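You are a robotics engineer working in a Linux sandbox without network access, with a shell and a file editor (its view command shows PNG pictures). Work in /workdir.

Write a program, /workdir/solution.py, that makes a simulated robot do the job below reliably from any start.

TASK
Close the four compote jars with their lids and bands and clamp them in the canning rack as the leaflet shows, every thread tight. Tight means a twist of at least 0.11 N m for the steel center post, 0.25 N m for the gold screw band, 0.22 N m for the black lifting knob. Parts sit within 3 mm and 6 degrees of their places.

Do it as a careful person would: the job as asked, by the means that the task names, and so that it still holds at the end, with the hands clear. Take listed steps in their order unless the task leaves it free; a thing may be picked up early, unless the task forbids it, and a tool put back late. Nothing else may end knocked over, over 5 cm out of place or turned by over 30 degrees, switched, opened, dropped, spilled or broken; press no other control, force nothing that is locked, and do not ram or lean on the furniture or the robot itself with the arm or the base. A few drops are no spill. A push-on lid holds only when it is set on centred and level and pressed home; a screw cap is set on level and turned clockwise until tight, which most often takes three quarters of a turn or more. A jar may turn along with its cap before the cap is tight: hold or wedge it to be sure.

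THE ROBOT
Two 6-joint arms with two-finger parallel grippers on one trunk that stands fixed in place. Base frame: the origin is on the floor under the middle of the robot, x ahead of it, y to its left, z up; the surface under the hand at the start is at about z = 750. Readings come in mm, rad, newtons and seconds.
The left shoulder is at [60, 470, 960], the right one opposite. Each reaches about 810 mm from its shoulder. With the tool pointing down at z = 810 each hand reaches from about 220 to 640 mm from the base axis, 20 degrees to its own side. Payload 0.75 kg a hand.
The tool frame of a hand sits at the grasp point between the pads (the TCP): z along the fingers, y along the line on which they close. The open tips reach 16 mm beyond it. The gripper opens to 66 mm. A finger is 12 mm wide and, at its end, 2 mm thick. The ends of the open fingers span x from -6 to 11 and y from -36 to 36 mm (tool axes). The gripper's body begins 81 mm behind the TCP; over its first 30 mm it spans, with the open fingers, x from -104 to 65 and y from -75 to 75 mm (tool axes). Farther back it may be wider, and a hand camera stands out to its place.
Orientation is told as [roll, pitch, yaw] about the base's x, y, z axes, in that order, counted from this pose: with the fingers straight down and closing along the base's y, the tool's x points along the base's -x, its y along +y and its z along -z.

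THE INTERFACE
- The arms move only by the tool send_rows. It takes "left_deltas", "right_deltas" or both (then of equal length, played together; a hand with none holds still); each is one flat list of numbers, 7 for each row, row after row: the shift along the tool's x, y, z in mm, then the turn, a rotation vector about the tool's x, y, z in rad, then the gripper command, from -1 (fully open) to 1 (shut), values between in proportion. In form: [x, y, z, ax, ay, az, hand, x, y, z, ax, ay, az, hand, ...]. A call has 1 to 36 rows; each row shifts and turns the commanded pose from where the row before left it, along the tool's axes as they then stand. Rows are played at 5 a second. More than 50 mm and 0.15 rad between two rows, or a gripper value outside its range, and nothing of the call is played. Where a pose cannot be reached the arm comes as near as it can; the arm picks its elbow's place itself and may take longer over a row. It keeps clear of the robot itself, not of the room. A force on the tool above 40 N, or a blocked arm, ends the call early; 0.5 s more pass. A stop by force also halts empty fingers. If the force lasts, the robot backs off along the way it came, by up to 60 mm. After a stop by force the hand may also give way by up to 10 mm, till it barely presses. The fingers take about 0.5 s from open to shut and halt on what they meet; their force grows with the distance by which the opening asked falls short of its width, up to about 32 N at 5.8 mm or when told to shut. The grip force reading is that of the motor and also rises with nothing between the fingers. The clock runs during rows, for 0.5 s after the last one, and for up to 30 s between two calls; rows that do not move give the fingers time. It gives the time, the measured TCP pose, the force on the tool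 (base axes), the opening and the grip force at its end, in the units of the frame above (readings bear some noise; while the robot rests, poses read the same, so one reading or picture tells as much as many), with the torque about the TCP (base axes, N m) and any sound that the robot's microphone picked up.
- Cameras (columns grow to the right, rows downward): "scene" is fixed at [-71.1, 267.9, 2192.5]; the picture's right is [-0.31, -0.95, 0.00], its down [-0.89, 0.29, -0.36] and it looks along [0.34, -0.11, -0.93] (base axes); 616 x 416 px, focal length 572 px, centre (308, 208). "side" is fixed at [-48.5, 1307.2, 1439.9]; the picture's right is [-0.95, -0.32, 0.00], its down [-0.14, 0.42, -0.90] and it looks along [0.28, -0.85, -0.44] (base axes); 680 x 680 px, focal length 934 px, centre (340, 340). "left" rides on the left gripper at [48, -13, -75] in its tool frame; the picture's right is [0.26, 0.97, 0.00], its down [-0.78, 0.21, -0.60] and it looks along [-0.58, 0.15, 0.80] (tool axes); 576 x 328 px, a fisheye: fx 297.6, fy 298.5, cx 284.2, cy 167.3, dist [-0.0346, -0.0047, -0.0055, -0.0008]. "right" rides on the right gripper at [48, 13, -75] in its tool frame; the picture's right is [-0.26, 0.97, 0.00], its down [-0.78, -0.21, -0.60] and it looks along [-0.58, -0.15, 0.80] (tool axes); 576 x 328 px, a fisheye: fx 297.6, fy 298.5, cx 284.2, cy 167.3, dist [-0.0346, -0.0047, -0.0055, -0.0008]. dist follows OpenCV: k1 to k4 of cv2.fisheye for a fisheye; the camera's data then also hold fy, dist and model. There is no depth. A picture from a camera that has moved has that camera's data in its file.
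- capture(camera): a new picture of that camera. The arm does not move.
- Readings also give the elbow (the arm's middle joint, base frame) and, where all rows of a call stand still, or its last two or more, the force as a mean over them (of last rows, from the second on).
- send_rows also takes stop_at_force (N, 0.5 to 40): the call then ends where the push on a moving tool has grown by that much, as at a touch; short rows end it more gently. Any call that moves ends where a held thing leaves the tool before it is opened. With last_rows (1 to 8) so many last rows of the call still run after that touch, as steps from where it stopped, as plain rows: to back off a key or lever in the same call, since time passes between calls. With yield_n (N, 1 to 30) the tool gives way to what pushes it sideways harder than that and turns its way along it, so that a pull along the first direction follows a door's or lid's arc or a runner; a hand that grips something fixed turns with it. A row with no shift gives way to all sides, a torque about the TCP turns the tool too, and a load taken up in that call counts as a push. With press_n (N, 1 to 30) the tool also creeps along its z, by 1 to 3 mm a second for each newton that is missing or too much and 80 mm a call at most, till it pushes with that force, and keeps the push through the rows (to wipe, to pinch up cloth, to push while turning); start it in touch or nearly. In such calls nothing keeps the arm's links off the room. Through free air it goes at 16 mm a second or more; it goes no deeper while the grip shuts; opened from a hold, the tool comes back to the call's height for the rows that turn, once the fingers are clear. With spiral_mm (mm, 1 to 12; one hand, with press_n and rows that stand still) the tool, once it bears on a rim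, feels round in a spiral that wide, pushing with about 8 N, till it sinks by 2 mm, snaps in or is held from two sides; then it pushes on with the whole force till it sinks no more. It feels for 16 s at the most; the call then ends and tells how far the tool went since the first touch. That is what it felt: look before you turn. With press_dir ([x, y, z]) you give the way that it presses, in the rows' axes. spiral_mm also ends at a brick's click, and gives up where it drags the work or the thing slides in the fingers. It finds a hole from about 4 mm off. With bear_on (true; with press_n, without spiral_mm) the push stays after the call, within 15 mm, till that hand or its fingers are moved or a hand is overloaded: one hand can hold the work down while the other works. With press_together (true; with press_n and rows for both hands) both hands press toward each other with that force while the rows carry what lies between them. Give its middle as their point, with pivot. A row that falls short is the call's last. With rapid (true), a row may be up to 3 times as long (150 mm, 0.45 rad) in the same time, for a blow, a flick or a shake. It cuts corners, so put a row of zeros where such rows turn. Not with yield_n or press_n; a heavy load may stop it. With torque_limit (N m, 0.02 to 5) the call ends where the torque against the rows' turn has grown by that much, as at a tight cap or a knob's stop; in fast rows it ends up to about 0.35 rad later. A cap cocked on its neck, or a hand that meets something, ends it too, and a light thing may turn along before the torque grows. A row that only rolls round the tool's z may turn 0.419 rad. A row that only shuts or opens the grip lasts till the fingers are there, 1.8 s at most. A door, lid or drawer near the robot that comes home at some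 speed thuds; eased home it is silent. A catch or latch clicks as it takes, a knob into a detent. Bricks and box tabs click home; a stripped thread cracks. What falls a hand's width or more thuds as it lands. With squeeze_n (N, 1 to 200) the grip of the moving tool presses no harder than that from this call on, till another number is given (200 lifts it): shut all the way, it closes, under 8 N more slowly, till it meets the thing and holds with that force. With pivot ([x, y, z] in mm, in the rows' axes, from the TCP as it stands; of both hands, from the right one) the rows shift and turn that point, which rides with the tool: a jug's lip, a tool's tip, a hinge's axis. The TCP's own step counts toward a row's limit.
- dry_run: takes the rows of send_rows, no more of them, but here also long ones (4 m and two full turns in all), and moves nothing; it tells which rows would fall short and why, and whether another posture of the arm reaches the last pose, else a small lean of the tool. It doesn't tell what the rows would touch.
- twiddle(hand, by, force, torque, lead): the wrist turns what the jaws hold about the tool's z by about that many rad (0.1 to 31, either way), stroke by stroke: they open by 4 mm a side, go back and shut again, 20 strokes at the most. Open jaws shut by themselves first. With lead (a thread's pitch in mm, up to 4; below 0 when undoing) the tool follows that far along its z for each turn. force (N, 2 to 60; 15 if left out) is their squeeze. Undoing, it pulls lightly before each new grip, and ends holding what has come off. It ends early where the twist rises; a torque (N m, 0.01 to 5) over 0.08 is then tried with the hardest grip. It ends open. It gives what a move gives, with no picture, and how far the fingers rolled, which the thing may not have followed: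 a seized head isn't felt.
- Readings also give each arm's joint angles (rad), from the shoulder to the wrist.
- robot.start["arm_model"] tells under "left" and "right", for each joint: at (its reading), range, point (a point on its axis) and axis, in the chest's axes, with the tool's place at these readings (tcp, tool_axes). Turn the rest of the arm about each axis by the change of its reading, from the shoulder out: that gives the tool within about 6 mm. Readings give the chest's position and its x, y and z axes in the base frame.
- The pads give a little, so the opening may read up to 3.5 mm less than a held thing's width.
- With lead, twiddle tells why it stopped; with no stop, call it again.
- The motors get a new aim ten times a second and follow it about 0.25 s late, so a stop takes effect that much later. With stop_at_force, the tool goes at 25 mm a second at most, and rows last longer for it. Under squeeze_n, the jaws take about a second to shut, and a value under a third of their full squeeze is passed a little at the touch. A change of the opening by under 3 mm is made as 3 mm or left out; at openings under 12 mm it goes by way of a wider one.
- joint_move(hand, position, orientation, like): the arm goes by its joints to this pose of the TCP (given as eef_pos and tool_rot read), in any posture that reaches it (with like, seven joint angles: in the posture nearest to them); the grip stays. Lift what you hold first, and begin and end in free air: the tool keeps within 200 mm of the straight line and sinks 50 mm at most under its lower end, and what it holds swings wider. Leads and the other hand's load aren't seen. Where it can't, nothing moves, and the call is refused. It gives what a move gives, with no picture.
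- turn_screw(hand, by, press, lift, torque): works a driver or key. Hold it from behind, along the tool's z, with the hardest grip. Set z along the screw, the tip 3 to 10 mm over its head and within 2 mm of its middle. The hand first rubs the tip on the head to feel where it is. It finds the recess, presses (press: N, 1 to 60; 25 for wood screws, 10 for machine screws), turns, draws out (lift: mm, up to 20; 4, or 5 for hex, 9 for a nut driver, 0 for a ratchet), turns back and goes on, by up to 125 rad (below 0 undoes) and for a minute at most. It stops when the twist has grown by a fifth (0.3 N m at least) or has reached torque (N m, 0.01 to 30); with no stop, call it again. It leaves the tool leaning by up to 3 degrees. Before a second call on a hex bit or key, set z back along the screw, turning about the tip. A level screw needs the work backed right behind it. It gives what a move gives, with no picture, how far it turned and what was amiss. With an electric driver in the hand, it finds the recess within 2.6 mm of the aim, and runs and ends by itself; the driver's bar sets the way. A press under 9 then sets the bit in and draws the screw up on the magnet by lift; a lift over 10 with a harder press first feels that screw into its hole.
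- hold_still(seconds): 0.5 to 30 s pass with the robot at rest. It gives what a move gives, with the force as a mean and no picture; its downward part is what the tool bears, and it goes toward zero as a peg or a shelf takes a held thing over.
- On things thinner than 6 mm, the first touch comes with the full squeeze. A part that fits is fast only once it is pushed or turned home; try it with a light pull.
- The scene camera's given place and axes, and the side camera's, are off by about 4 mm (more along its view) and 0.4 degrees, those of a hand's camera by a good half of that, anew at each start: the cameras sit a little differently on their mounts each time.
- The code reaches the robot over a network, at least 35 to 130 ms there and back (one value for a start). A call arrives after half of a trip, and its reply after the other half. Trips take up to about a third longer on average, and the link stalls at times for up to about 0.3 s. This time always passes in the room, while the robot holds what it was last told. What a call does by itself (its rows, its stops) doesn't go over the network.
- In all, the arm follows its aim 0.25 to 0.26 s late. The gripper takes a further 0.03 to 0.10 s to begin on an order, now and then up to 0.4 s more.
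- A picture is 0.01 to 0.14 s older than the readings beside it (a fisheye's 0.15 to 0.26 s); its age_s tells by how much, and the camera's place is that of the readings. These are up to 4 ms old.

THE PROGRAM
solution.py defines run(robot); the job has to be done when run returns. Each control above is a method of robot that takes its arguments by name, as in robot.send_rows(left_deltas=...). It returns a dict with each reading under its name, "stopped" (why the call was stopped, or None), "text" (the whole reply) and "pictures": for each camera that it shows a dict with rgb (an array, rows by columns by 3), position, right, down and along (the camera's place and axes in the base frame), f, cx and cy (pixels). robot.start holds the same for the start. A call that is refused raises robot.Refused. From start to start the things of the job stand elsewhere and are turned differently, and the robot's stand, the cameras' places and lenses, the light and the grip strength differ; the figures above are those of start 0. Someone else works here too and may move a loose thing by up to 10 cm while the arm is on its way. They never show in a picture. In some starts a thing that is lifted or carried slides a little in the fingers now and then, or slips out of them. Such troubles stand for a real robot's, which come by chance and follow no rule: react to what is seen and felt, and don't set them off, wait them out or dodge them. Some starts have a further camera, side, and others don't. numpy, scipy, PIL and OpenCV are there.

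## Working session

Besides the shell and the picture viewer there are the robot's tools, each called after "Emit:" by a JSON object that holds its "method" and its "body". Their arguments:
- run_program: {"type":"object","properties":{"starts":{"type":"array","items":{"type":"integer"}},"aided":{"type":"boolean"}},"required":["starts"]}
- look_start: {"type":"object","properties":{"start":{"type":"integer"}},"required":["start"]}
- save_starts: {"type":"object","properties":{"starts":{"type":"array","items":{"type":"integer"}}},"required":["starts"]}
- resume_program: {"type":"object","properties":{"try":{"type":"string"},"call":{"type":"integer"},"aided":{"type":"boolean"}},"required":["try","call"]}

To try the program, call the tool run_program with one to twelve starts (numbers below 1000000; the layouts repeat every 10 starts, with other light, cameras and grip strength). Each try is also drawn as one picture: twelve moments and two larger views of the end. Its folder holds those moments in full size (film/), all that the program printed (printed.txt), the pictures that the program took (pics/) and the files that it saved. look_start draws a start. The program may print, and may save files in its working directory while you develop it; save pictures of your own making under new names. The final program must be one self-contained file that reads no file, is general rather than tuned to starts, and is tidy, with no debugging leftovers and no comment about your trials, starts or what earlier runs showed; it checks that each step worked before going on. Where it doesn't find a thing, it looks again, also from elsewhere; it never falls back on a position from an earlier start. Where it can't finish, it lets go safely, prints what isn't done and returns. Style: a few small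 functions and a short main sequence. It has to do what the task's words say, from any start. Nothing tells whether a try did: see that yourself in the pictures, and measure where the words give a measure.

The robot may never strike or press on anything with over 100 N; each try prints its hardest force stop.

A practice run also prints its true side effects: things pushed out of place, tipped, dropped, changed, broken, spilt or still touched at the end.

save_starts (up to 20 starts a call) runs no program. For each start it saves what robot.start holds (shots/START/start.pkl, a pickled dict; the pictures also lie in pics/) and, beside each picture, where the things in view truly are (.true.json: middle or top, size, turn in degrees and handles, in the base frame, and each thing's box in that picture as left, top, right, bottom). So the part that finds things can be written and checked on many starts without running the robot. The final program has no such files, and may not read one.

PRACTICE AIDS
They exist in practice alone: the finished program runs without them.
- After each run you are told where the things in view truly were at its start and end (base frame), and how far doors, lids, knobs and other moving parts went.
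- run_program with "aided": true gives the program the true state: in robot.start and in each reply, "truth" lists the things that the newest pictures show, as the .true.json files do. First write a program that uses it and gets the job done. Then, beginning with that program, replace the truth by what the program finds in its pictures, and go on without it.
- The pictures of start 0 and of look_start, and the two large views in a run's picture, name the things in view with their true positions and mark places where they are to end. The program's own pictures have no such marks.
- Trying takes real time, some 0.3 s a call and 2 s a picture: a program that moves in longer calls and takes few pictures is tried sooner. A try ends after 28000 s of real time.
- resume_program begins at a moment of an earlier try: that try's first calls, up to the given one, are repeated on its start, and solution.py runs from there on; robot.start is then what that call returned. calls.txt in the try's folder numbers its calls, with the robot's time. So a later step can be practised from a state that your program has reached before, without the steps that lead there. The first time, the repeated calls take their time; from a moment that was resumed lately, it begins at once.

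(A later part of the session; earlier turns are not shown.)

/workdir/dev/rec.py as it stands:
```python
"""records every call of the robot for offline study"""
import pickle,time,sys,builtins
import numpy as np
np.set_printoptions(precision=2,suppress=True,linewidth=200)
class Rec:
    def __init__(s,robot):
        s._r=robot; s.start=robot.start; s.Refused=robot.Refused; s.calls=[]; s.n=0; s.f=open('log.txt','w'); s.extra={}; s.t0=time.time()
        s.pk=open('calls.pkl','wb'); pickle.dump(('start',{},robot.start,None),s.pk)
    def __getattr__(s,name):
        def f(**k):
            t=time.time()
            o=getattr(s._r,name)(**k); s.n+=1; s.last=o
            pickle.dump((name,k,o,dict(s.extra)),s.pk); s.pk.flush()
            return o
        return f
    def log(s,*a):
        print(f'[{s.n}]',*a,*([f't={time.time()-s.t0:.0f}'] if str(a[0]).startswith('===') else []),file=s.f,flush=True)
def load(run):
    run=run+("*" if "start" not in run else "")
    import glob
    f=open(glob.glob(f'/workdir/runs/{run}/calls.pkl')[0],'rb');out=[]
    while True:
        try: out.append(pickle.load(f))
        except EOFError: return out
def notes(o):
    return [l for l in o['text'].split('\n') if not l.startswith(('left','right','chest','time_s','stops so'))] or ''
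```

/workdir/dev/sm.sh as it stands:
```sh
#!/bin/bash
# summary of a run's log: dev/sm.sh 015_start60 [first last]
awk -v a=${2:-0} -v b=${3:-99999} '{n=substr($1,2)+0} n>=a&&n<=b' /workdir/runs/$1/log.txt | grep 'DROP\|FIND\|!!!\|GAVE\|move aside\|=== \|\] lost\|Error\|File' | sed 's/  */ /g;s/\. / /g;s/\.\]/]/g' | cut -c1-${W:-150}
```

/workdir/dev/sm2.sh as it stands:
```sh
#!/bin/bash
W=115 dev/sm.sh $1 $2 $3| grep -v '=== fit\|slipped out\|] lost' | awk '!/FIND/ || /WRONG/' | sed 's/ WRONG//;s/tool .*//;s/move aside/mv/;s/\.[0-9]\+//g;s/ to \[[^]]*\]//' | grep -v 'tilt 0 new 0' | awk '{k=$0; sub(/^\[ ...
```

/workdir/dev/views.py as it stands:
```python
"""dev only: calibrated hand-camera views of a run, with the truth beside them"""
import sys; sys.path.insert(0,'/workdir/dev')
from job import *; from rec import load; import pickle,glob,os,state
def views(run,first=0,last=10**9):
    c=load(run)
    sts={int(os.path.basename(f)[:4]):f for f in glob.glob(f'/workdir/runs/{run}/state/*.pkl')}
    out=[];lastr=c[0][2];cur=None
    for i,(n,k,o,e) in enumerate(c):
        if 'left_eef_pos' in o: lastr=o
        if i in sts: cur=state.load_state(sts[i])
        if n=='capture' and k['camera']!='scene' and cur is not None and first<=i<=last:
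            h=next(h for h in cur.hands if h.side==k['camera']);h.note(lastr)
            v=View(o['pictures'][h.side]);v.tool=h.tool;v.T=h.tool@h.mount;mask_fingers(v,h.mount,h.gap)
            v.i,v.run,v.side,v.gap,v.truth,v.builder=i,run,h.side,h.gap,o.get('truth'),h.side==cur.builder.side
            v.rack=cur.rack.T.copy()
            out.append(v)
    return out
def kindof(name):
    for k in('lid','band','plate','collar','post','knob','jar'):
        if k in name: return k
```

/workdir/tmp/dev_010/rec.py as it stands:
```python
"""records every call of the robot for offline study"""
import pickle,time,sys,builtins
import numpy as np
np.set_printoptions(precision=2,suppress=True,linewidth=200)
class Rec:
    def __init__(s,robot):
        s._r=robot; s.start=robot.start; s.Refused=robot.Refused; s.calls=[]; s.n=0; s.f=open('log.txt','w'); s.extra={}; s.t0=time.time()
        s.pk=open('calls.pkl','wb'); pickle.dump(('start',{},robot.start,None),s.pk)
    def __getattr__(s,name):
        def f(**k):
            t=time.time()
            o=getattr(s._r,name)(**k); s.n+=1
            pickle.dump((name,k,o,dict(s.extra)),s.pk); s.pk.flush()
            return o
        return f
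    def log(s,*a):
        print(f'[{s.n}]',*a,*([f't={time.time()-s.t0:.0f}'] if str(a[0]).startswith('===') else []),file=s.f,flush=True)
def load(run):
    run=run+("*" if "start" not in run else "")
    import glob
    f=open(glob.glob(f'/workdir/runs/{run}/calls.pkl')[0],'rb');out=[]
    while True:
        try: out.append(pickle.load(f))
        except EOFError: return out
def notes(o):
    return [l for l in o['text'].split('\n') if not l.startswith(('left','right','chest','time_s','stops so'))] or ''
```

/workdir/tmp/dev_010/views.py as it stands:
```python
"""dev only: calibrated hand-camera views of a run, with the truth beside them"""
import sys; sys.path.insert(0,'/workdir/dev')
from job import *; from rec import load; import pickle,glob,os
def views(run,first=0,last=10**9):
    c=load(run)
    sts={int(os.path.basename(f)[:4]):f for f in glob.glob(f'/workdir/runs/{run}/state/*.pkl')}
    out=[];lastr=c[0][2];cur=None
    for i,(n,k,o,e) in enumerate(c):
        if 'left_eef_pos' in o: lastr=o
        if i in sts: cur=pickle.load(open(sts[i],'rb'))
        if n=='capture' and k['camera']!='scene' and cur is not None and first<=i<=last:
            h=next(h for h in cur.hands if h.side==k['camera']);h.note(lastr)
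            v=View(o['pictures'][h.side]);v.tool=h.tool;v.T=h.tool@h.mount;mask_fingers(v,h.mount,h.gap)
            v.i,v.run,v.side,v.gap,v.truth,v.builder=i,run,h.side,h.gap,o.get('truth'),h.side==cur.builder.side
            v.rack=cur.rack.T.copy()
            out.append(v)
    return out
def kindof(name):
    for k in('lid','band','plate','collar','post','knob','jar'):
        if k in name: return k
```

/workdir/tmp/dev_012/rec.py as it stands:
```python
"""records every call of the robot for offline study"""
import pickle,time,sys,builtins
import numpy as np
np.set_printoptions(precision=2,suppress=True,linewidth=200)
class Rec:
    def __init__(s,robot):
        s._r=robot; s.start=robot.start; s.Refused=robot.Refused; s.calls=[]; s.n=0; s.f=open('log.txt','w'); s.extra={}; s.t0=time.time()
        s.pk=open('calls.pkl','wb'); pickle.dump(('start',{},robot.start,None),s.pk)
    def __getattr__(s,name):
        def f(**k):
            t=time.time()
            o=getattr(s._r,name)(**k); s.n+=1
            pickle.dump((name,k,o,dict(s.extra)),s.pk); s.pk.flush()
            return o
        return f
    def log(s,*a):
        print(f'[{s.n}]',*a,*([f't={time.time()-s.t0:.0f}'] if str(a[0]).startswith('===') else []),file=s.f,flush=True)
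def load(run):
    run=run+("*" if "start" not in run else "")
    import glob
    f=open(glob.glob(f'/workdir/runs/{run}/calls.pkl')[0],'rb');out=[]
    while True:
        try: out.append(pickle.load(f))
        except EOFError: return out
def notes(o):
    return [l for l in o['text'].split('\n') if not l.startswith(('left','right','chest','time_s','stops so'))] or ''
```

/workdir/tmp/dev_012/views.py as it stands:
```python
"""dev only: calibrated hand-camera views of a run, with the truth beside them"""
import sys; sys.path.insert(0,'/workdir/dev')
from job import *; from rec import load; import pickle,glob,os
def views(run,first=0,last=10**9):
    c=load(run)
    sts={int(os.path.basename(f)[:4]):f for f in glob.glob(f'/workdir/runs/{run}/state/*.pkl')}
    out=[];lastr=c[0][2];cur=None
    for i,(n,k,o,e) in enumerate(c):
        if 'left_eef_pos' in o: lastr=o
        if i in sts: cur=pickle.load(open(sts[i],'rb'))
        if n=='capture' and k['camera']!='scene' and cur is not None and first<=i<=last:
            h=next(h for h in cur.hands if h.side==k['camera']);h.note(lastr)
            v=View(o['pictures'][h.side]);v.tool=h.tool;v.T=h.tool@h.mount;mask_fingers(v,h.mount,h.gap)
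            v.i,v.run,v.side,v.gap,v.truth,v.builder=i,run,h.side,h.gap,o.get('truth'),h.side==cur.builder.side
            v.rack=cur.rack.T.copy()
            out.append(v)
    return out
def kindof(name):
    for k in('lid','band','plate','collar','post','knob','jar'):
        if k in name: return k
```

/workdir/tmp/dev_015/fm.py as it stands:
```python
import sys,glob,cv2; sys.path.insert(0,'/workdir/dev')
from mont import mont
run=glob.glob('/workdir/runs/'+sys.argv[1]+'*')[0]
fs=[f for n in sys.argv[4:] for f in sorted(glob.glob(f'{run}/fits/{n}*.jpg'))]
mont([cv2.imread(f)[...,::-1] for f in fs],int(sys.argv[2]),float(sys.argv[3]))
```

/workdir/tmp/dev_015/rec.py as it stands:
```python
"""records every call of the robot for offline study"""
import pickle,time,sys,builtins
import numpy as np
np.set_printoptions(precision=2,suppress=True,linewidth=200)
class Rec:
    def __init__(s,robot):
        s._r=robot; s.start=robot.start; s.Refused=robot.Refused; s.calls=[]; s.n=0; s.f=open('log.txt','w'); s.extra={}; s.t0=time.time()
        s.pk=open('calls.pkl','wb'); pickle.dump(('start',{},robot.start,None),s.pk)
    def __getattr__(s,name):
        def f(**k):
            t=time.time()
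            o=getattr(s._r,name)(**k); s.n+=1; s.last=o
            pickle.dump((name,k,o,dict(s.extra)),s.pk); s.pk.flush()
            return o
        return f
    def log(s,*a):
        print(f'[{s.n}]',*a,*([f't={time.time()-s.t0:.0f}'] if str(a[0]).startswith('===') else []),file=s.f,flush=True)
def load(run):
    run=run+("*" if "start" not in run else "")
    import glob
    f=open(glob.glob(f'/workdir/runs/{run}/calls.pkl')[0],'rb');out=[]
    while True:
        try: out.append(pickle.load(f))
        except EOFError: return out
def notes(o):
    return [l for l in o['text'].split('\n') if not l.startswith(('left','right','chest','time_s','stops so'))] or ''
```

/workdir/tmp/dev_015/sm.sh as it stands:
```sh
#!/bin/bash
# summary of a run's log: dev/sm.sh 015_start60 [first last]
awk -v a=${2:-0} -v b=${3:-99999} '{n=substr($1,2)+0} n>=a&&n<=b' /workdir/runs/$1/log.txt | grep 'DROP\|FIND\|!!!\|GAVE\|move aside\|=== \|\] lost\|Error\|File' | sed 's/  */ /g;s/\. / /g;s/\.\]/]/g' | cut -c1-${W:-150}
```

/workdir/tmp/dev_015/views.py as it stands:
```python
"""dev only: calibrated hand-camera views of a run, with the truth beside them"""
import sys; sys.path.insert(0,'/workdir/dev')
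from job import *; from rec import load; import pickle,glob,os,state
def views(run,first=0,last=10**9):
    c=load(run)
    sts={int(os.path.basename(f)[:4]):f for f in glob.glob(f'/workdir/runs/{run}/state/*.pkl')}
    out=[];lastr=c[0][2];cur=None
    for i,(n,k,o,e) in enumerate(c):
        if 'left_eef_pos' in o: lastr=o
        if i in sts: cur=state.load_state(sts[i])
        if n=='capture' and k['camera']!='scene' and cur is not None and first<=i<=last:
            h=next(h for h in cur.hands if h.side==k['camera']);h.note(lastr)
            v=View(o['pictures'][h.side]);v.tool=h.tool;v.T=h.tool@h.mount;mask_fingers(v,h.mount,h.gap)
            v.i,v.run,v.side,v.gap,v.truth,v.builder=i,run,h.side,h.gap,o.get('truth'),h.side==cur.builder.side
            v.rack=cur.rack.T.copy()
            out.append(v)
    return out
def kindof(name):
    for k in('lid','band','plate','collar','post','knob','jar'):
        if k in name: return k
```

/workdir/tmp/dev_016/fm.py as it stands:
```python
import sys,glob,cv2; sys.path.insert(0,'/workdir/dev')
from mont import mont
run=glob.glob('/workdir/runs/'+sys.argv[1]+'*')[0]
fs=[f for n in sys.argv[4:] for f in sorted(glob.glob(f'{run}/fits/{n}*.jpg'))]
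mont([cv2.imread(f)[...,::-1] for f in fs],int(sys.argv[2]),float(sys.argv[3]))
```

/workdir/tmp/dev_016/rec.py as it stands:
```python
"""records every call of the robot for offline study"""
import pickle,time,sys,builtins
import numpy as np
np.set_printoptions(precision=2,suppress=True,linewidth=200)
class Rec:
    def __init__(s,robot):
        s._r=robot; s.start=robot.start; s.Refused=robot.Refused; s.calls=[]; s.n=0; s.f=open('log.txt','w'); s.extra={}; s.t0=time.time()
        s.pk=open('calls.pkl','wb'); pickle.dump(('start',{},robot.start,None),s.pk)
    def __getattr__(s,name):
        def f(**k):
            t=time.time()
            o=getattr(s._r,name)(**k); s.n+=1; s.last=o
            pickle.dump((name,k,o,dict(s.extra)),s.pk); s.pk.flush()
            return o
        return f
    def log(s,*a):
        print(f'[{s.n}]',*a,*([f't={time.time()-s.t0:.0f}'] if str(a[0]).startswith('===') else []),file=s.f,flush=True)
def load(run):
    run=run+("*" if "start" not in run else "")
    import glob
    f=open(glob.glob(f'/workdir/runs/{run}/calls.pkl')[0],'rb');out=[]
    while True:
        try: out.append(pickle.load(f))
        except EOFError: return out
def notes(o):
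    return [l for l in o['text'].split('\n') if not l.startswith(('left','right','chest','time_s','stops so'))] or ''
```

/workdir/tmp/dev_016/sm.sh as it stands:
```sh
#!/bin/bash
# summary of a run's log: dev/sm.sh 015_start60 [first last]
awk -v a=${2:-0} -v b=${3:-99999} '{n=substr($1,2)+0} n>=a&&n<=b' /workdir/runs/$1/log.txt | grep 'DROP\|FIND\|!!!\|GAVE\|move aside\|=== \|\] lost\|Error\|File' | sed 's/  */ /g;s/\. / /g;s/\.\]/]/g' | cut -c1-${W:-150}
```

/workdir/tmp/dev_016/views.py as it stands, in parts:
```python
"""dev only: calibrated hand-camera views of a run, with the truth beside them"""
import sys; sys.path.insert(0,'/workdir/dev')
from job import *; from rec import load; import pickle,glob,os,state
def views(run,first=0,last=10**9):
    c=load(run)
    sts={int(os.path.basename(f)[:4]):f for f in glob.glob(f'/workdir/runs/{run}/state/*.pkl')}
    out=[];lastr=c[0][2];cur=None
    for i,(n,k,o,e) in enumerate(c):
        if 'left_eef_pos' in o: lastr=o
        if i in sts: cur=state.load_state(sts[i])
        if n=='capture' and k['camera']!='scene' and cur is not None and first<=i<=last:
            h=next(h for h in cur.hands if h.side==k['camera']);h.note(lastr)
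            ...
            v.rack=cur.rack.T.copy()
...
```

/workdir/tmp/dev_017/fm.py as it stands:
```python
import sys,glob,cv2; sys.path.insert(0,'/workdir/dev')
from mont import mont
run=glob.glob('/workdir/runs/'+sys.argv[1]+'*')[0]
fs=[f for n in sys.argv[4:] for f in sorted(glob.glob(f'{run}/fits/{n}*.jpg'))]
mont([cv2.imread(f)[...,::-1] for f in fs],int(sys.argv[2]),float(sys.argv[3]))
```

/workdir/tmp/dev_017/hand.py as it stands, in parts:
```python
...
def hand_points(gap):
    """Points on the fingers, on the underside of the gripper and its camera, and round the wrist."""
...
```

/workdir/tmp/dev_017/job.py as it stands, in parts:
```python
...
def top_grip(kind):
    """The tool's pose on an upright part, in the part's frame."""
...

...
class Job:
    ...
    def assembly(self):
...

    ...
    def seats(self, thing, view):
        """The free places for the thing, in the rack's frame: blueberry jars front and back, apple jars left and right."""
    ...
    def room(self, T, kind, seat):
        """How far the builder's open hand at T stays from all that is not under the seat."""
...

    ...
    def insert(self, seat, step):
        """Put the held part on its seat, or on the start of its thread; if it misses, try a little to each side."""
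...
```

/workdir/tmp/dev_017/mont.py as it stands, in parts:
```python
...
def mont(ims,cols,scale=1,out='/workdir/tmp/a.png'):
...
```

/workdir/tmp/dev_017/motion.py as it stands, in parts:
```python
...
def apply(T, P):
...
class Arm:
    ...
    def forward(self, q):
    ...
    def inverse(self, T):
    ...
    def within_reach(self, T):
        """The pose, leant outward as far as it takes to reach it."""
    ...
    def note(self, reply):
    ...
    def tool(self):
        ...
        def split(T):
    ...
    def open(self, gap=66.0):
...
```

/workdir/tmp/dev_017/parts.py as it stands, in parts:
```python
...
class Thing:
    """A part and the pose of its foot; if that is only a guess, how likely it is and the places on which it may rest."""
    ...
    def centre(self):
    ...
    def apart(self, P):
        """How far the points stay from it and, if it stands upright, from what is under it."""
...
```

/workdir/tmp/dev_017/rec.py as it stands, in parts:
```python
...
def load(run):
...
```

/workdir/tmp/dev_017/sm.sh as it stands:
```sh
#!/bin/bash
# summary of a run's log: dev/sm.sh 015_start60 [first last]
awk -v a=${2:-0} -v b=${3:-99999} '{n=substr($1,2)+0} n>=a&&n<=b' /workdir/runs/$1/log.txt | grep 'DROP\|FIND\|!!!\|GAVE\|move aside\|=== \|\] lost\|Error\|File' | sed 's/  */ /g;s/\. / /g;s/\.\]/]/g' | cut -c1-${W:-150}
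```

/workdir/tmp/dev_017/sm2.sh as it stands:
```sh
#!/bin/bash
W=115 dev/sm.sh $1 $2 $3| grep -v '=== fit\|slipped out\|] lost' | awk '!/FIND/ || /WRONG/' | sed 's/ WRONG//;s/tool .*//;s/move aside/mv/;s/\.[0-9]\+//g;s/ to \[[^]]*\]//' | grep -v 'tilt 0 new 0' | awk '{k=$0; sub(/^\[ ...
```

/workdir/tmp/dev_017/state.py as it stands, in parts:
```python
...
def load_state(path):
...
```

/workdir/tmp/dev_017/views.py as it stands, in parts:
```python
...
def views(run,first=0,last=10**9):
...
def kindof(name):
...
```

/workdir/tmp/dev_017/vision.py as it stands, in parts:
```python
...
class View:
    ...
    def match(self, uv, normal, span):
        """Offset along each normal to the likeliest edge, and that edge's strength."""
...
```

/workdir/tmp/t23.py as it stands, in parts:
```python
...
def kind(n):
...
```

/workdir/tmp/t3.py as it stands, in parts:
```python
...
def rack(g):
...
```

```bash
cd /workdir; python3 dev/fm.py 017_start77 2 0.6 0796_s 0852_s 0871_s 0890_s; cat > tmp/t71.py <<'E'
import sys,glob; sys.path.insert(0,'/workdir/dev')
from job import *; import state; from rec import load
run,st,a,b=sys.argv[1],*map(int,sys.argv[2:5])
job=state.load_state(glob.glob(f'runs/{run}/state/{st:04d}*')[0]);h=job.builder;c=load(run)
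for i in range(a,b):
    n,k,o,e=c[i]
    if n=='capture': continue
    h.note(o);T=h.tool
    near=sorted((round(t.apart(apply(T,hand_points(h.gap))),1),t.kind.name) for t in job.assembly() if norm(t.centre[:2]-T[:2,3])>15)
    print(i,T[:3,3].round(1),np.degrees(h.q).round(1),h.force,round(h.gap),near[:2])
E
OMP_NUM_THREADS=1 python3 tmp/t71.py 017_start77 820 850 867
```

```text
850 [ 484.1 -222.3  844.9] [30.4 34.2 81.5 -0.2 63.5 -6.2] [1.6 2.  0.5] 66 [(np.float64(7.0), 'band'), (np.float64(9.9), 'lid')]
851 [ 487.7 -225.1  845.1] [  29.8   34.2   81.5   -0.1   63.  -130.3] [ 3.1  0.8 -1. ] 66 [(np.float64(5.3), 'post'), (np.float64(7.7), 'band')]
853 [ 489.7 -223.1  846.1] [  30.    34.8   80.1   -0.3   64.1 -131.5] [-4.4 -2.6  0.4] 66 [(np.float64(5.1), 'band'), (np.float64(6.1), 'post')]
854 [ 487.2 -223.4  846.6] [  30.    34.8   79.9   -0.1   65.  -129.9] [-0.4 -2.2 -0.9] 66 [(np.float64(5.7), 'post'), (np.float64(6.9), 'band')]
855 [ 487.6 -222.   846.7] [  30.1   34.8   80.    -0.    64.7 -129.9] [ 2.  -1.2  0.7] 66 [(np.float64(5.8), 'band'), (np.float64(6.1), 'post')]
856 [ 486.  -223.1  847.4] [  30.1   34.9   79.7    0.    65.6 -129.2] [ 2.7 -0.8  0. ] 66 [(np.float64(5.5), 'post'), (np.float64(7.5), 'band')]
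857 [ 486.1 -223.   847.4] [  30.1   34.9   79.7    0.    65.6 -129.2] [ 3.9 -1.3  2.5] 66 [(np.float64(5.6), 'post'), (np.float64(7.5), 'band')]
858 [ 486.3 -222.9  847.1] [  30.1   34.9   79.8    0.1   65.4 -129.5] [ 1.6 -1.8  3.9] 66 [(np.float64(5.6), 'post'), (np.float64(7.2), 'band')]
859 [ 486.7 -222.6  846.1] [  30.    35.1   79.6    0.2   65.4 -129.7] [ 4.  -1.5  6. ] 66 [(np.float64(5.9), 'post'), (np.float64(6.7), 'band')]
860 [ 484.  -225.   847.8] [  29.9   34.    81.2    0.2   64.4 -128.4] [12.4  3.9 -1.5] 66 [(np.float64(5.1), 'post'), (np.float64(10.1), 'band')]
861 [ 485.8 -224.6  847.4] [  29.9   34.6   80.3    0.2   65.1 -129.6] [-0.5 -3.   4.6] 66 [(np.float64(5.4), 'post'), (np.float64(8.9), 'band')]
862 [ 485.9 -224.5  846.2] [  29.9   34.7   80.2    0.2   65.1 -129.6] [ 0.4 -3.8  4.7] 66 [(np.float64(5.1), 'post'), (np.float64(8.6), 'band')]
863 [ 486.  -224.4  845.8] [  29.9   34.9   79.9    0.2   65.4 -129.6] [-0.2 -2.9  5.5] 66 [(np.float64(5.3), 'post'), (np.float64(8.5), 'band')]
864 [ 486.  -224.4  845.6] [  29.9   35.    79.9    0.2   65.4 -129.6] [-0.4 -2.6  4.7] 66 [(np.float64(5.3), 'post'), (np.float64(8.4), 'band')]
865 [ 485.9 -223.6  845.7] [  30.    35.    79.9    0.2   65.4 -129.3] [ 2.4 -2.1  4.7] 52 [(np.float64(4.9), 'post'), (np.float64(11.3), 'band')]
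866 [ 486.  -223.6  845.6] [  30.    35.    79.8    0.2   65.4 -129.3] [ 2.3 -2.   8.2] 52 [(np.float64(5.0), 'post'), (np.float64(11.2), 'band')]
```

View /workdir/tmp/a.png

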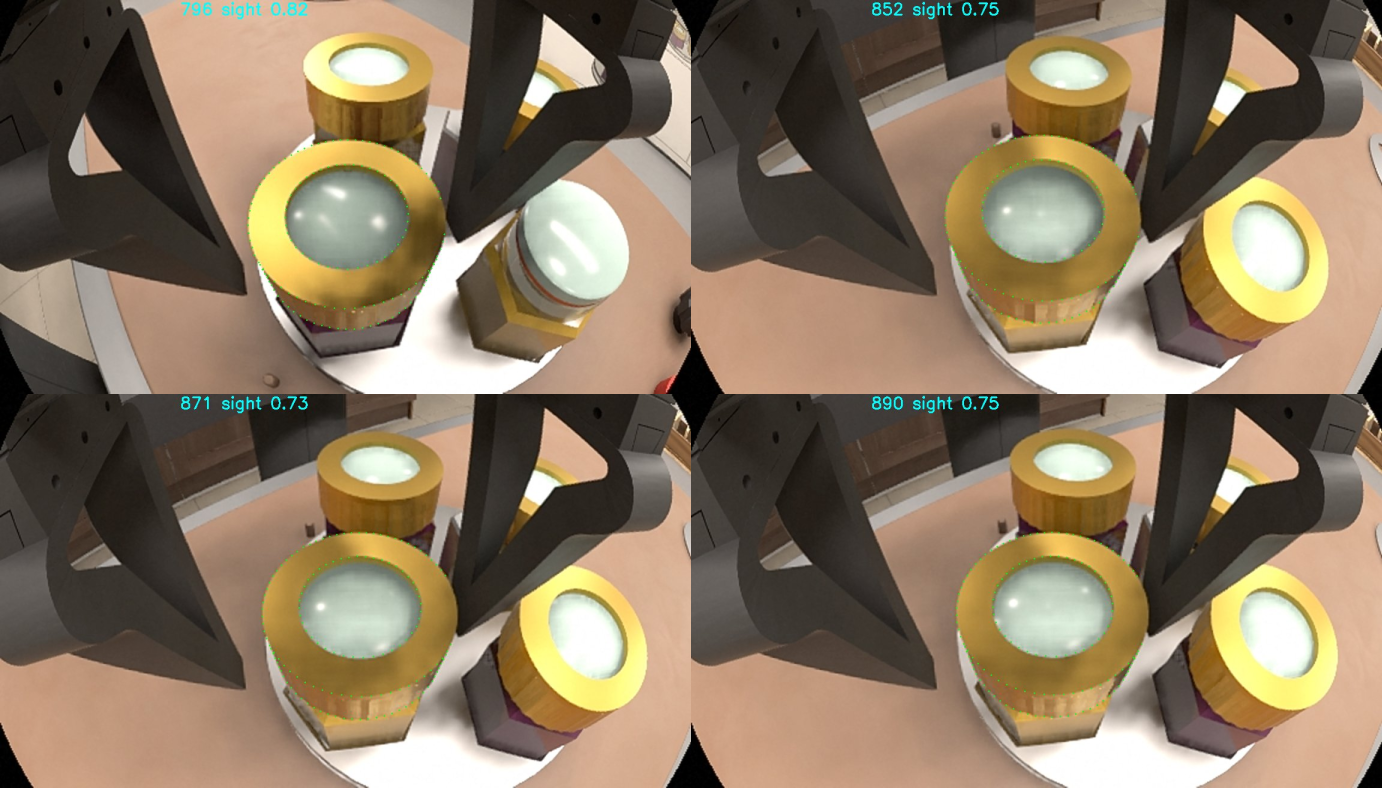

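```bash
cd /workdir; cat > tmp/t72.py <<'E'
import sys,glob; sys.path.insert(0,'/workdir/dev')
from job import *; import state; from rec import load
for run in ('017_start77','017_start80'):
  for f in sorted(glob.glob(f'runs/{run}/state/*band*')):
    job=state.load_state(f);h=job.builder;kind=KINDS['band']
    seat=job.seats(Thing(kind,np.eye(4)),None)[0]
    angles=np.arange(-2.65, 2.76, 0.05);q=h.inverse(h.within_reach(job.rack.T@seat@top_grip(kind)))
    r=np.array([job.room(h.forward([*q[:5],a]),kind,seat) for a in angles]);out=[]
    for lim in (3,5,7,9):
        b=np.flatnonzero(np.r_[True,r<lim,True]);k=np.diff(b).argmax();out.append((angles[b[k]].round(2),angles[b[k+1]-2].round(2)))
    print(f[-22:],np.ravel(out))
print(r.round().astype(int))
E
OMP_NUM_THREADS=1 python3 tmp/t72.py; f(){ awk -v a=$2 -v b=$3 '{n=substr($1,2)+0} n>=a && n<=b' runs/$1/log.txt | cut -c1-130 | grep -v "survey\|FIND\| rack \[" | awk '/roll/{r++; if(r>1) next} !/roll/{r=0} {print}'; }; f 017_start79 836 910 | grep -v settled; echo;  f 017_start80 1040 1075 | grep -v settled
```

```text
77/state/0561_band.pkl [-0.5   1.6  -0.45  1.55 -0.35  1.45 -0.35  0.85]
77/state/0650_band.pkl [-1.95  0.15  1.1   2.75  1.3   2.75  1.35  2.65]
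77/state/0729_band.pkl [-0.55  1.8  -0.5   1.65 -0.3   1.3  -0.25  1.05]
77/state/0820_band.pkl [-2.25  0.1  -1.9  -0.1  -1.55 -0.45 -1.45 -0.65]
80/state/1024_band.pkl [-1.65  0.4  -1.6   0.35 -1.55  0.25  1.7   2.75]
80/state/1127_band.pkl [-0.25  2.15 -0.2   1.85  0.05  1.45  0.1   1.3 ]
80/state/1226_band.pkl [-1.95  0.4  -1.9   0.2  -1.7  -0.15 -1.65 -0.35]
80/state/1342_band.pkl [-0.2   1.9  -0.15  1.1  -2.65 -1.85 -2.65 -1.95]
[10 11 12 14 15 16 18 16 15 14 12 11  9  9  9  8  7  7  6  6  6  5  5  5  5  5  4  3  3  3  4  3  0 -2 -1  2  0 -2  0  1  1  0 -2 -1  0 -2  0  1  3  5  6  7  7  7  7  7  7  6  6  5  5  6  6  7  8  9
  9  9 11 13 11  9  9  8  7  6  5  4  4  3  3  4  4  5  5  5  5  6  6  6  5  3  2  0 -1 -1  0 -3 -1  1  1  1 -2 -1  2  0 -3 -1  2]
[841]   gripped False 51.30 [0.23 1.94 23.0] [0.40 -4.30 -0.10]
[843]     roll 1.74 0.01 p [412.4 -154.9 841.7] None
[843]   stroke 2 False [3.73 2.80 -0.28 0.75 -1.08 -14.9] 51.30 None
[847]   sighted band [-0.21 -0.82 1.77 0.10 0.33 -0.17] 0.82 122
[848]     held back [-7.70 6.71 4.20 -0.00 -0.02 -0.08]
[850]   gripped False 51.30 [-1.95 1.49 21.8] [0.00 0.30 9.30]
[852]     roll 1.18 0.00 p [411.7 -155.5 840.3] stopped in row 17 (right hand): the torque grew by the amount asked; the commanded
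[858]   stroke 3 True [-0.04 1.34 -0.84 -0.38 0.63 7.38] 51.30 None
[862]   sighted band [-0.19 -0.29 0.83 -0.08 0.10 0.07] 0.77 115
[862] === fit band t=2617
[863] travel right [140.0 -710.0 1020.0] top 1020.00 err [0.24 2.54 3.56] None
[865] travel right [581.3 -233.0 853.0] top 1023.56 err [-0.17 3.69 -3.95] None
[866]   find band 1 [ 579. -230.  763.] t0 0.91 48;
[867] travel right [579.7 -230.0 813.6] top 849.08 err [3.86 1.07 6.17] None
[868]   again [-0.10 -0.07 -0.33] 0.90 133
[883]   gripped False 51.60 [1.07 -0.36 23.5] [6.60 3.50 -1.40]
[884] travel right [463.3 -209.7 880.7] top 904.07 err [-2.25 -3.18 -3.60] None
[885]   slid? 0.30 0.67 [1.40 0.13 3.02 -0.44 -0.23 -5.17]
[885]   held [1.40 0.13 3.02 -0.44 -0.23 -5.17] 0.67 82 at [-0.32 0.12 20.5] gap 51.60
[886]   lined up 0 True [0.15 -0.34 24.9 -0.32 0.12 0.16]
[887]   held [0.05 -0.05 0.31 0.34 -0.27 -0.01] 0.79 96 at [-0.37 0.07 20.2] gap 51.60
[888]   lined up 0 True [-0.25 -0.81 22.5 -0.05 -0.08 0.31]
[889]   enter [0.74 0.97 13.9 0.67 -0.48 0.31] [-1.70 -0.60 0.90]
[890]   down [0.21 1.43 9.95 0.91 -0.66 0.60] [-5.40 -5.50 8.40]
[891]   down [-0.77 0.36 9.25 -0.34 0.08 0.89] [0.70 0.60 -0.30]
[892]   press [-0.48 1.53 6.60 -0.49 -0.13 0.31] [-1.50 -2.60 7.80]
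[893]   press [-0.54 1.86 5.56 -0.58 -0.11 0.16] [1.90 1.10 11.7]
[894]   press [-0.49 1.84 5.58 -0.64 -0.17 0.19] [2.60 0.20 10.8]
[896]     roll -2.18 -0.01 p [461.0 -208.8 845.4] stopped in row 2 (right hand): the torque grew by the amount asked; the commande
[899]   stroke 0 True [4.20 0.36 5.37 -0.54 -0.36 -1.62] 51.30 None
[903]   sighted band [-0.21 0.83 4.74 -0.35 -0.47 0.03] 0.81 120
[904] travel right [461.5 -206.8 884.8] top 910.74 err [-0.72 -0.32 0.02] None
[905]   sighted band [-1.12 0.38 4.64 -0.43 0.16 -0.92] 0.83 123
[905]   print the band does not sit right: trying again
[905] !!! the band does not sit right
[909] travel right [461.0 -206.8 887.7] top 936.38 err [-0.67 -0.91 0.07] None
[910]   sighted band [-1.01 0.51 2.38 -0.32 0.06 -0.69] 0.83 123

[1044]   gripped True 51.80 [0.74 0.05 21.8] [-3.50 5.30 1.00]
[1045] travel left [527.2 134.7 878.0] top 926.58 err [0.39 1.11 2.17] None
[1046]   held [0.18 0.38 -0.08 -0.03 0.03 -0.05] 0.71 88 at [0.98 0.38 21.9] gap 51.80
[1046]   lined up 0 True [-0.31 -0.67 40.2 -0.33 0.15 -0.20]
[1047]   held [-0.01 0.01 0.00 -0.02 0.02 -0.07] 0.69 86 at [0.99 0.38 21.9] gap 51.80
[1056]   lined up 0 True [-1.43 -0.87 22.9 -0.51 0.72 -0.12]
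[1057]   enter [-0.86 -0.98 21.6 -0.45 0.56 -0.12] [-0.40 0.70 1.00]
[1058]   down [-0.87 -0.99 21.2 -0.43 0.54 -0.12] [-2.30 2.30 0.60]
[1059]   press [3.37 1.58 13.1 0.33 -0.41 -0.01] [5.40 -3.80 4.60]
[1060]   down [0.81 -0.19 11.0 -0.10 0.18 0.05] [-0.60 -0.10 3.30]
[1061]   down [0.56 -0.20 7.45 -0.13 0.24 0.04] [0.60 -0.70 1.30]
[1062]   press [0.69 0.04 6.38 -0.18 0.55 0.20] [10.2 -7.50 11.3]
[1063]   press [1.02 0.19 6.64 -0.37 0.89 0.29] [10.8 -7.10 8.00]
[1065]     roll 0.29 0.10 p [522.0 143.9 847.4] None
[1065]   stroke 0 False [10.9 -0.21 7.01 0.39 -0.26 -107.8] 51.40 None
[1069]   sighted band [0.50 -0.26 5.30 -0.76 -0.18 0.00] 0.30 39
[1069]   print the band is not seen between the fingers: trying again
[1069] !!! the band is not seen between the fingers
[1073] travel left [525.6 135.0 886.5] top 920.69 err [-1.31 -1.74 1.86] None
[1074]   sighted band [-1.52 -0.70 2.64 -0.29 0.26 -0.43] 0.86 128
[1075] travel left [527.1 135.1 874.2] top 915.53 err [-5.08 5.52 -7.06] None
```

```bash
cd /workdir; f(){ awk -v a=$2 -v b=$3 '{n=substr($1,2)+0} n>=a && n<=b' runs/$1/log.txt | cut -c1-140 | grep -v "survey\| rack \[" | awk '/roll/{r++; if(r>1) next} !/roll/{r=0} {print}'; }; f 017_start80 225 300 | grep -v "settled\|slid?" | head -50; dev/sm2.sh 017_start80 370 830 | cut -c1-150 | head -50
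```

```text
[225]   find jar 1 [462. 291. 760.] t0 0.22 -41;
[225]   FIND jar None TRUE [459.0, 285.0, 787.0] t 90 WRONG
[226] travel left [458.2 270.4 873.0] top 872.98 err [2.09 -0.70 3.07] None
[227]   find jar 2 [474. 297. 750.] t1 0.17 -51;
[227]   find jar 2 [482. 284. 759.] t28 0.20 -43;
[227]   find jar 2 [459. 268. 789.] t90 0.63 31;
[227]   find jar 2 [456. 265. 798.] t104 0.30 -22;
[227]   find jar 2 [433. 315. 827.] t180 0.08 -28;
[227]   FIND jar [471. 296. 789.] t90 TRUE [459.0, 285.0, 787.0] t 90 WRONG
[227] move aside jar left 0 [471.4 296.0 788.9] to [465.2 287.0 762.0] tilt 89.56 new 0.00 tool [-0.21 -0.46 -0.87]
[228] travel left [486.1 328.4 837.6] top 876.04 err [1.92 2.45 1.97] None
[229]   again [0.15 0.30 -0.18] 0.62 100
[240]   gripped True 57.00 [34.1 -0.54 26.9] [3.00 -0.20 0.50]
[242] travel left [469.7 291.4 826.9] top 836.76 err [-1.59 0.15 -2.18] None
[243]   held [-0.16 -0.01 -0.13 -0.19 -0.06 -0.18] 0.56 72 at [34.2 -0.11 26.8] gap 57.00
[255]   set down [2.13 -0.43 4.05] [-4.40 4.90 26.3] axis [-0.01 0.02 1.00]
[259] travel left [465.2 287.0 884.0] top 884.00 err [-4.18 -5.35 1.57] None
[260]   find jar 1 [467. 286. 775.] t0 0.59 30;
[260]   FIND jar [467. 286. 806.] t0 TRUE [459.0, 285.0, 793.0] t 180 WRONG
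[260]   yellow 0.50
[261] travel left [467.8 285.0 866.7] top 885.57 err [-0.59 -0.09 -1.56] None
[262]   again [-0.16 0.02 -0.14] 0.53 103
[268]   gripped True 49.60 [0.49 0.23 44.8] [3.10 -0.80 0.40]
[269] travel left [474.1 80.7 845.1] top 949.72 err [-0.99 0.80 -4.02] None
[270]   held [0.06 -0.40 0.13 0.15 0.01 -0.01] 0.55 87 at [0.08 0.28 44.6] gap 49.60
[271]   lined up 0 True [-0.77 1.22 18.5 0.35 0.30 0.49]
[272]   held [0.00 0.02 -0.10 0.14 -0.14 0.03] 0.51 81 at [0.10 0.29 44.7] gap 49.60
[279]   lined up 0 True [-1.72 0.49 18.8 0.18 0.77 0.29]
[280]   enter [-1.38 0.17 15.7 0.10 0.50 0.34] [-0.20 1.40 -0.30]
[281]   down [-0.74 -0.01 12.6 0.01 0.19 -0.17] [-2.90 5.00 1.80]
[282]   down [-0.86 0.07 12.5 0.08 0.23 -0.18] [-0.70 1.60 8.60]
[283]   press [-0.71 -0.03 12.6 0.03 0.33 -0.31] [-0.30 0.50 9.90]
[285]   held [0.29 -0.18 -0.10 -0.05 -0.31 0.09] 0.51 81 at [-0.08 0.58 44.8] gap 49.60
[290]   lined up 1 True [-1.31 0.93 18.0 0.18 0.84 -0.05]
[291]   enter [-0.20 0.53 14.3 0.05 0.40 -0.05] [-1.40 0.80 -0.70]
[292]   down [0.00 0.35 12.1 0.02 0.28 -0.17] [-3.60 3.70 4.50]
[293]   down [-0.20 0.40 12.1 0.03 0.30 -0.17] [-5.00 4.60 7.50]
[294]   press [-0.32 0.32 11.8 0.06 0.44 -0.25] [0.20 -0.80 12.7]
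[296]   held [0.24 0.01 0.08 0.06 -0.53 -0.08] 0.49 76 at [-0.07 0.82 44.8] gap 49.60
[375] !!! the jar does not go onto its seat
[392] FIND jar None TRUE [439, 297, 793] t 180
[394] mv jar left 2 [447 297 793] tilt 179 new 76 
[411] FIND jar None TRUE [447, 288, 787] t 90
[413] FIND jar [458 299 789] t90 TRUE [447, 288, 787] t 90
[413] mv jar left 0 [458 299 788] tilt 89 new 0 
[434] FIND jar [456 297 805] t0 TRUE [448, 297, 793] t 180
[451] FIND jar [453 298 806] t0 TRUE [445, 298, 793] t 180
[469] FIND jar [456 299 806] t0 TRUE [448, 298, 793] t 180
[486] FIND jar [455 300 806] t0 TRUE [447, 299, 793] t 180
[486] !!! the jar does not stand up
[493] FIND jar [455 300 806] t0 TRUE [447, 299, 793] t 180
[495] FIND jar [455 300 805] t0 TRUE [447, 299, 793] t 180
[518] FIND jar [453 297 805] t0 TRUE [445, 297, 793] t 180
[544] FIND jar [455 298 806] t0 TRUE [447, 297, 793] t 180
[563] FIND jar [454 299 805] t0 TRUE [446, 299, 793] t 180
[581] FIND jar [455 298 807] t0 TRUE [448, 298, 793] t 180
[604] FIND jar [454 299 806] t0 TRUE [445, 299, 793] t 180
[604] !!! the jar does not stand up
[611] FIND jar [453 299 806] t0 TRUE [445, 299, 793] t 180
[613] FIND jar [453 299 805] t0 TRUE [445, 299, 793] t 180
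[630] FIND jar [454 299 805] t0 TRUE [447, 299, 793] t 180
[647] FIND jar [453 298 805] t0 TRUE [445, 298, 793] t 180
[664] FIND jar [455 299 805] t0 TRUE [447, 299, 793] t 180
[686] FIND jar None TRUE [447, 296, 793] t 180
[688] mv jar left 2 [455 296 794] tilt 179 new 77 
[711] FIND jar None TRUE [460, 287, 787] t 90
[713] FIND jar [471 298 789] t89 TRUE [460, 287, 787] t 90
[713] !!! the jar does not stand up
[720] FIND jar None TRUE [460, 287, 787] t 90
[722] FIND jar [471 298 789] t90 TRUE [460, 287, 787] t 90
[722] mv jar left 0 [471 298 788] tilt 89 new 0 
[755] FIND jar None TRUE [460, 283, 793] t 180
[757] mv jar left 2 [467 284 794] tilt 179 new 76 
[775] FIND jar None TRUE [442, 288, 787] t 90
[777] mv jar left 0 [449 288 788] tilt 90 new 0 
```

```bash
cd /workdir; ls runs/017_start80/fits | awk -F_ '$1>=225 && $1<=262 || $1>=405 && $1<=436' | tr '\n' ' '; python3 - <<'E'
import sys; sys.path.insert(0,'/workdir/dev')
from rec import load; from mont import mont; import cv2,numpy as np
c=load('017_start80');ims=[]
for i in (225,227,229,260,411,413):
    im=c[i][2]['pictures']['left']['rgb'];im=(255*(im/255.)**.8).astype(np.uint8)[::-1,::-1]
    ims.append(cv2.resize(im[20:300,130:450],None,fx=2,fy=2,interpolation=cv2.INTER_CUBIC))
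mont(ims,3,0.8)
E
```

```text
0227_jar.jpg 0229_pre.jpg 0243_held.jpg 0260_jar.jpg 0262_pre.jpg 0413_jar.jpg 0415_pre.jpg 0423_held.jpg 0434_jar.jpg 0436_pre.jpg 
```

View /workdir/tmp/a.png

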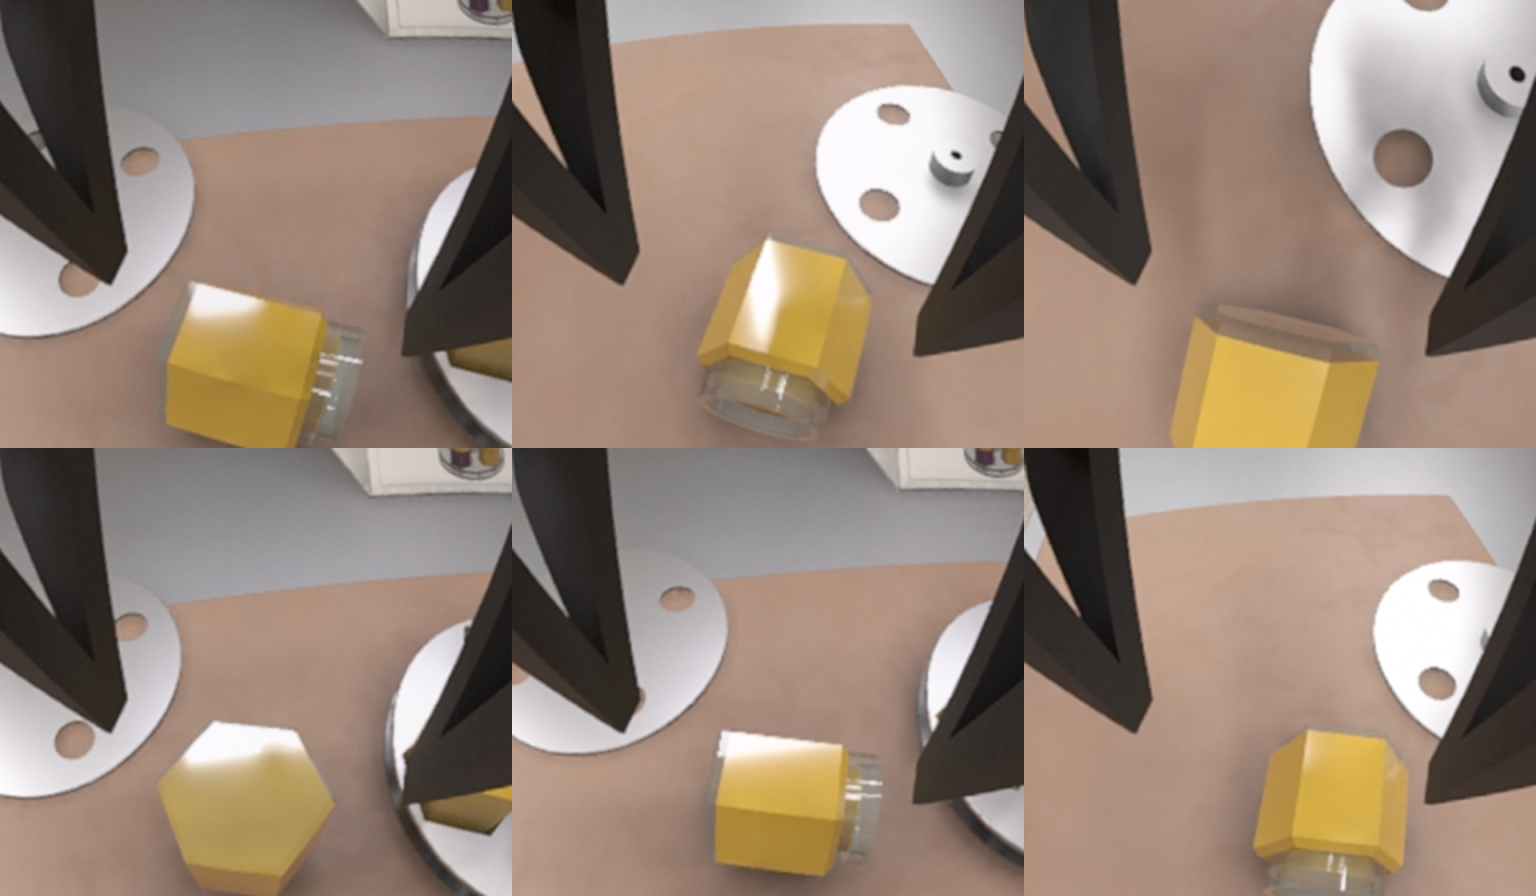

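```bash
cd /workdir; cat tmp/mk_multi.py tmp/t62.py; ls -la tmp/multi*.pkl; grep -l "FIND jar.* t \(9\|8\|1[0-9][0-9]\)" runs/*/log.txt
```

```text
import sys; sys.path.insert(0,'/workdir/dev')
from views import *
import re,job as J
from multiprocessing import Pool
cv2.setNumThreads(1)
def one(run):
    c=load(run);sts={int(os.path.basename(f)[:4]):f for f in sorted(glob.glob(f'/workdir/runs/{run}/state/*.pkl'))}
    L=open(f'/workdir/runs/{run}/log.txt').read().split('\n');sets=[];racks={};rackT=None
    for l in L:
        m=re.match(r'\[(\d+)\]\s+find (\w+) (\d) ',l)
        old=re.match(r'\[(\d+)\]\s+FIND (\w+) ',l) if run<'016' else None
        if old:
            if not sets or sets[-1][0]!=old[2] or int(old[1])-sets[-1][1][-1]>3 or len(sets[-1][1])>2: sets.append([old[2],[]])
            sets[-1][1].append(int(old[1]))
        elif m:
            if m[3]=='1': sets.append([m[2],[]])
            sets[-1][1].append(int(m[1]))
    out=[]
    for name,idx in sets:
        if len(idx)<2 or idx[0]<min(sts): continue
        job=state.load_state(sts[max(k for k in sts if k<=idx[0])]);vs=[]
        # later state has the right calibration if the rack was slid in between
        if 'prepared' in sts[max(k for k in sts if k<=idx[0])] and False: continue
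        for i in idx:
            n,k,o,e=c[i];h=next(h for h in job.hands if h.side==k['camera']);h.note(next(c[q][2] for q in range(i,0,-1) if 'left_eef_pos' in c[q][2]))
            v=View(o['pictures'][h.side]);v.T=h.tool@h.mount;mask_fingers(v,h.mount,h.gap);h.view=v;h.held=None
            if not vs:
                aim=h.tool[:3,3];tr=sorted([t for t in o.get('truth') or [] if kindof(t['name'])==name],key=lambda t:norm(np.array(t['centre'][:2])-aim[:2]))
                tr=tr[0] if tr and norm(np.array(tr[0]['centre'][:2])-aim[:2])<62 else None
            near=norm((aim-job.rack.centre)[:2])<RACK.radius+KINDS[name].radius+40
            if near: job.track(h);v.ignore(job.group(),job.rack.T)
            for t in job.fitted:
                if t.kind.name==name: v.cover(apply(job.rack.T,t.points))
            vs.append(dict(pic={a:b for a,b in o['pictures'][h.side].items()},T=v.T,free=v.free))
        if tr and any(t.kind.name==name and norm(apply(job.rack.T,t.centre)-tr['centre'])<14 for t in job.fitted): tr=None
        out.append(dict(run=run,i=idx[0],name=name,views=vs,true=tr,aim=aim,assembly=[(t.kind.name,t.T) for t in job.assembly()],floors=job.floors(aim[:2])))
    return out
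if __name__=='__main__':
    R=sum(Pool(2).map(one,sys.argv[2:]),[]);keep=[]
    for d in R:
        key=lambda d:(d['run'],d['name'],len(d['views']),None if d['true'] is None else (round(d['true']['centre'][0]/12),round(d['true']['centre'][1]/12),round(d['true']['tilt']/10)))
        if sum(key(e)==key(d) for e in keep)<(1 if d['true'] else 3): keep.append(d)
    pickle.dump(keep,open(sys.argv[1],'wb'));print(len(R),len(keep));print(next(d['true'] for d in keep if d['true']))
    import collections;print(collections.Counter((d['name'],d['true'] is not None) for d in keep))
import sys; sys.path.insert(0,'/workdir/dev')
from views import *
import hand as H,time
from multiprocessing import Pool
cv2.setNumThreads(1)
D=sum([pickle.load(open(f,'rb')) for f in sorted(glob.glob('/workdir/tmp/multi*.pkl'))],[])
def setup(n,nv=3):
    d=D[n];vs=[]
    for q in d['views'][:nv]: v=View(q['pic']);v.T=q['T'];v.free=q['free'];vs.append(v)
    k=KINDS[d['name']];xy=(np.array(d['true']['centre'][:2]) if d['true'] else d['aim'][:2])+np.random.default_rng(n).normal(0,8,2)
    edge=d['true'] and d['true']['foot_top_z'][0]<756
    th=Thing(k,pose([*xy,BOARD]),0.5,None if edge else [np.r_[xy,z] for z in d['floors']])
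    return d,vs,th,[Thing(KINDS[a],T) for a,T in d['assembly']],30 if edge else 45
def one(n):
    d,vs,th,things,reach=setup(n);L=[];H.log=lambda *a:L.append(a[3]);t0=time.time()
    t=find(vs,th,things,reach);tr=d['true']
    ok=t is None if tr is None else t is not None and norm(t.centre-tr['centre'])<14 and abs(np.degrees(t.tilt)-tr['tilt'])<10
    return n,ok,d['name'],d['run'][-2:],d['i'],len(vs),tr and (tr['centre'],tr['tilt']),' '.join(sorted(L,key=lambda s:-float(s.split()[-1][:-1]))[:2]).replace('. ',' ').replace('.]',']').replace('  ',' '),round(time.time()-t0)
if __name__=='__main__':
    a=sys.argv[1:];allo='all' in a;a=[x for x in a if x!='all']
    R=Pool(2).map(one,[n for n in range(len(D)) if not a or D[n]['name'] in a or str(n) in a],1)
    for r in R:
        if not r[1] or allo: print(*r)
    print('ok',sum(r[1] for r in R),'of',len(R),'mean time',np.mean([r[-1] for r in R]).round(1))
-rw-r--r-- 1 agent agent 15892873 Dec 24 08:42 tmp/multi15.pkl
-rw-r--r-- 1 agent agent 70407943 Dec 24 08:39 tmp/multi16.pkl
runs/015_start60/log.txt
runs/015_start63/log.txt
runs/016_start71/log.txt
runs/016_start75/log.txt
runs/017_start80/log.txt
```

```bash
cd /workdir; cat > tmp/t73.py <<'E'
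import sys; sys.path.insert(0,'/workdir/dev')
from views import *
import re
from multiprocessing import Pool
cv2.setNumThreads(1)
def one(run):
    L=open(f'/workdir/runs/{run}/log.txt').read().split('\n');sets=[]
    for l in L:
        m=re.match(r'\[(\d+)\]\s+find jar (\d) ',l)
        if m:
            i,n=int(m[1]),int(m[2])
            if n==1: sets.append([i])
            elif i not in sets[-1]: sets[-1].append(i)
    V={v.i:v for v in views(run,min(s[0] for s in sets),max(s[-1] for s in sets))};c=load(run);out=[]
    for s in sets:
        if s[0] not in V: continue
        v=V[s[0]];tr=sorted([t for t in v.truth if kindof(t['name'])=='jar'],key=lambda t:norm(np.array(t['centre'][:2])-v.tool[:2,3]))
        if tr and norm(np.array(tr[0]['centre'][:2])-v.tool[:2,3])<60:
            out.append(dict(run=run,i=s[0],true=tr[0],views=[dict(pic=c[i][2]['pictures'][V[i].side],T=V[i].T,free=V[i].free) for i in s]))
    return out
if __name__=='__main__':
    R=sum(Pool(2).map(one,['016_start71','016_start75','016_start72','016_start74']+[f'017_start{n}' for n in (80,44,76,77,79,82,83,78)]),[])
    pickle.dump(R,open('tmp/jars.pkl','wb'));import collections
    print(collections.Counter((round(d['true']['tilt']/10)*10,len(d['views'])) for d in R));print(next(d['true'] for d in R if 80<d['true']['tilt']<100))
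E
OMP_NUM_THREADS=1 python3 tmp/t73.py
```

```text
Counter({(0, 1): 89, (180, 1): 17, (0, 2): 15, (180, 2): 11, (90, 2): 8, (180, 3): 7, (110, 2): 1, (60, 2): 1, (30, 2): 1, (0, 3): 1})
{'name': 'blueberry compote jar', 'centre': [596.0, 82.0, 787.0], 'size': [50.0, 58.0, 62.0], 'yaw': 135.0, 'tilt': 90, 'foot_top_z': [749.0, 824.0]}
```

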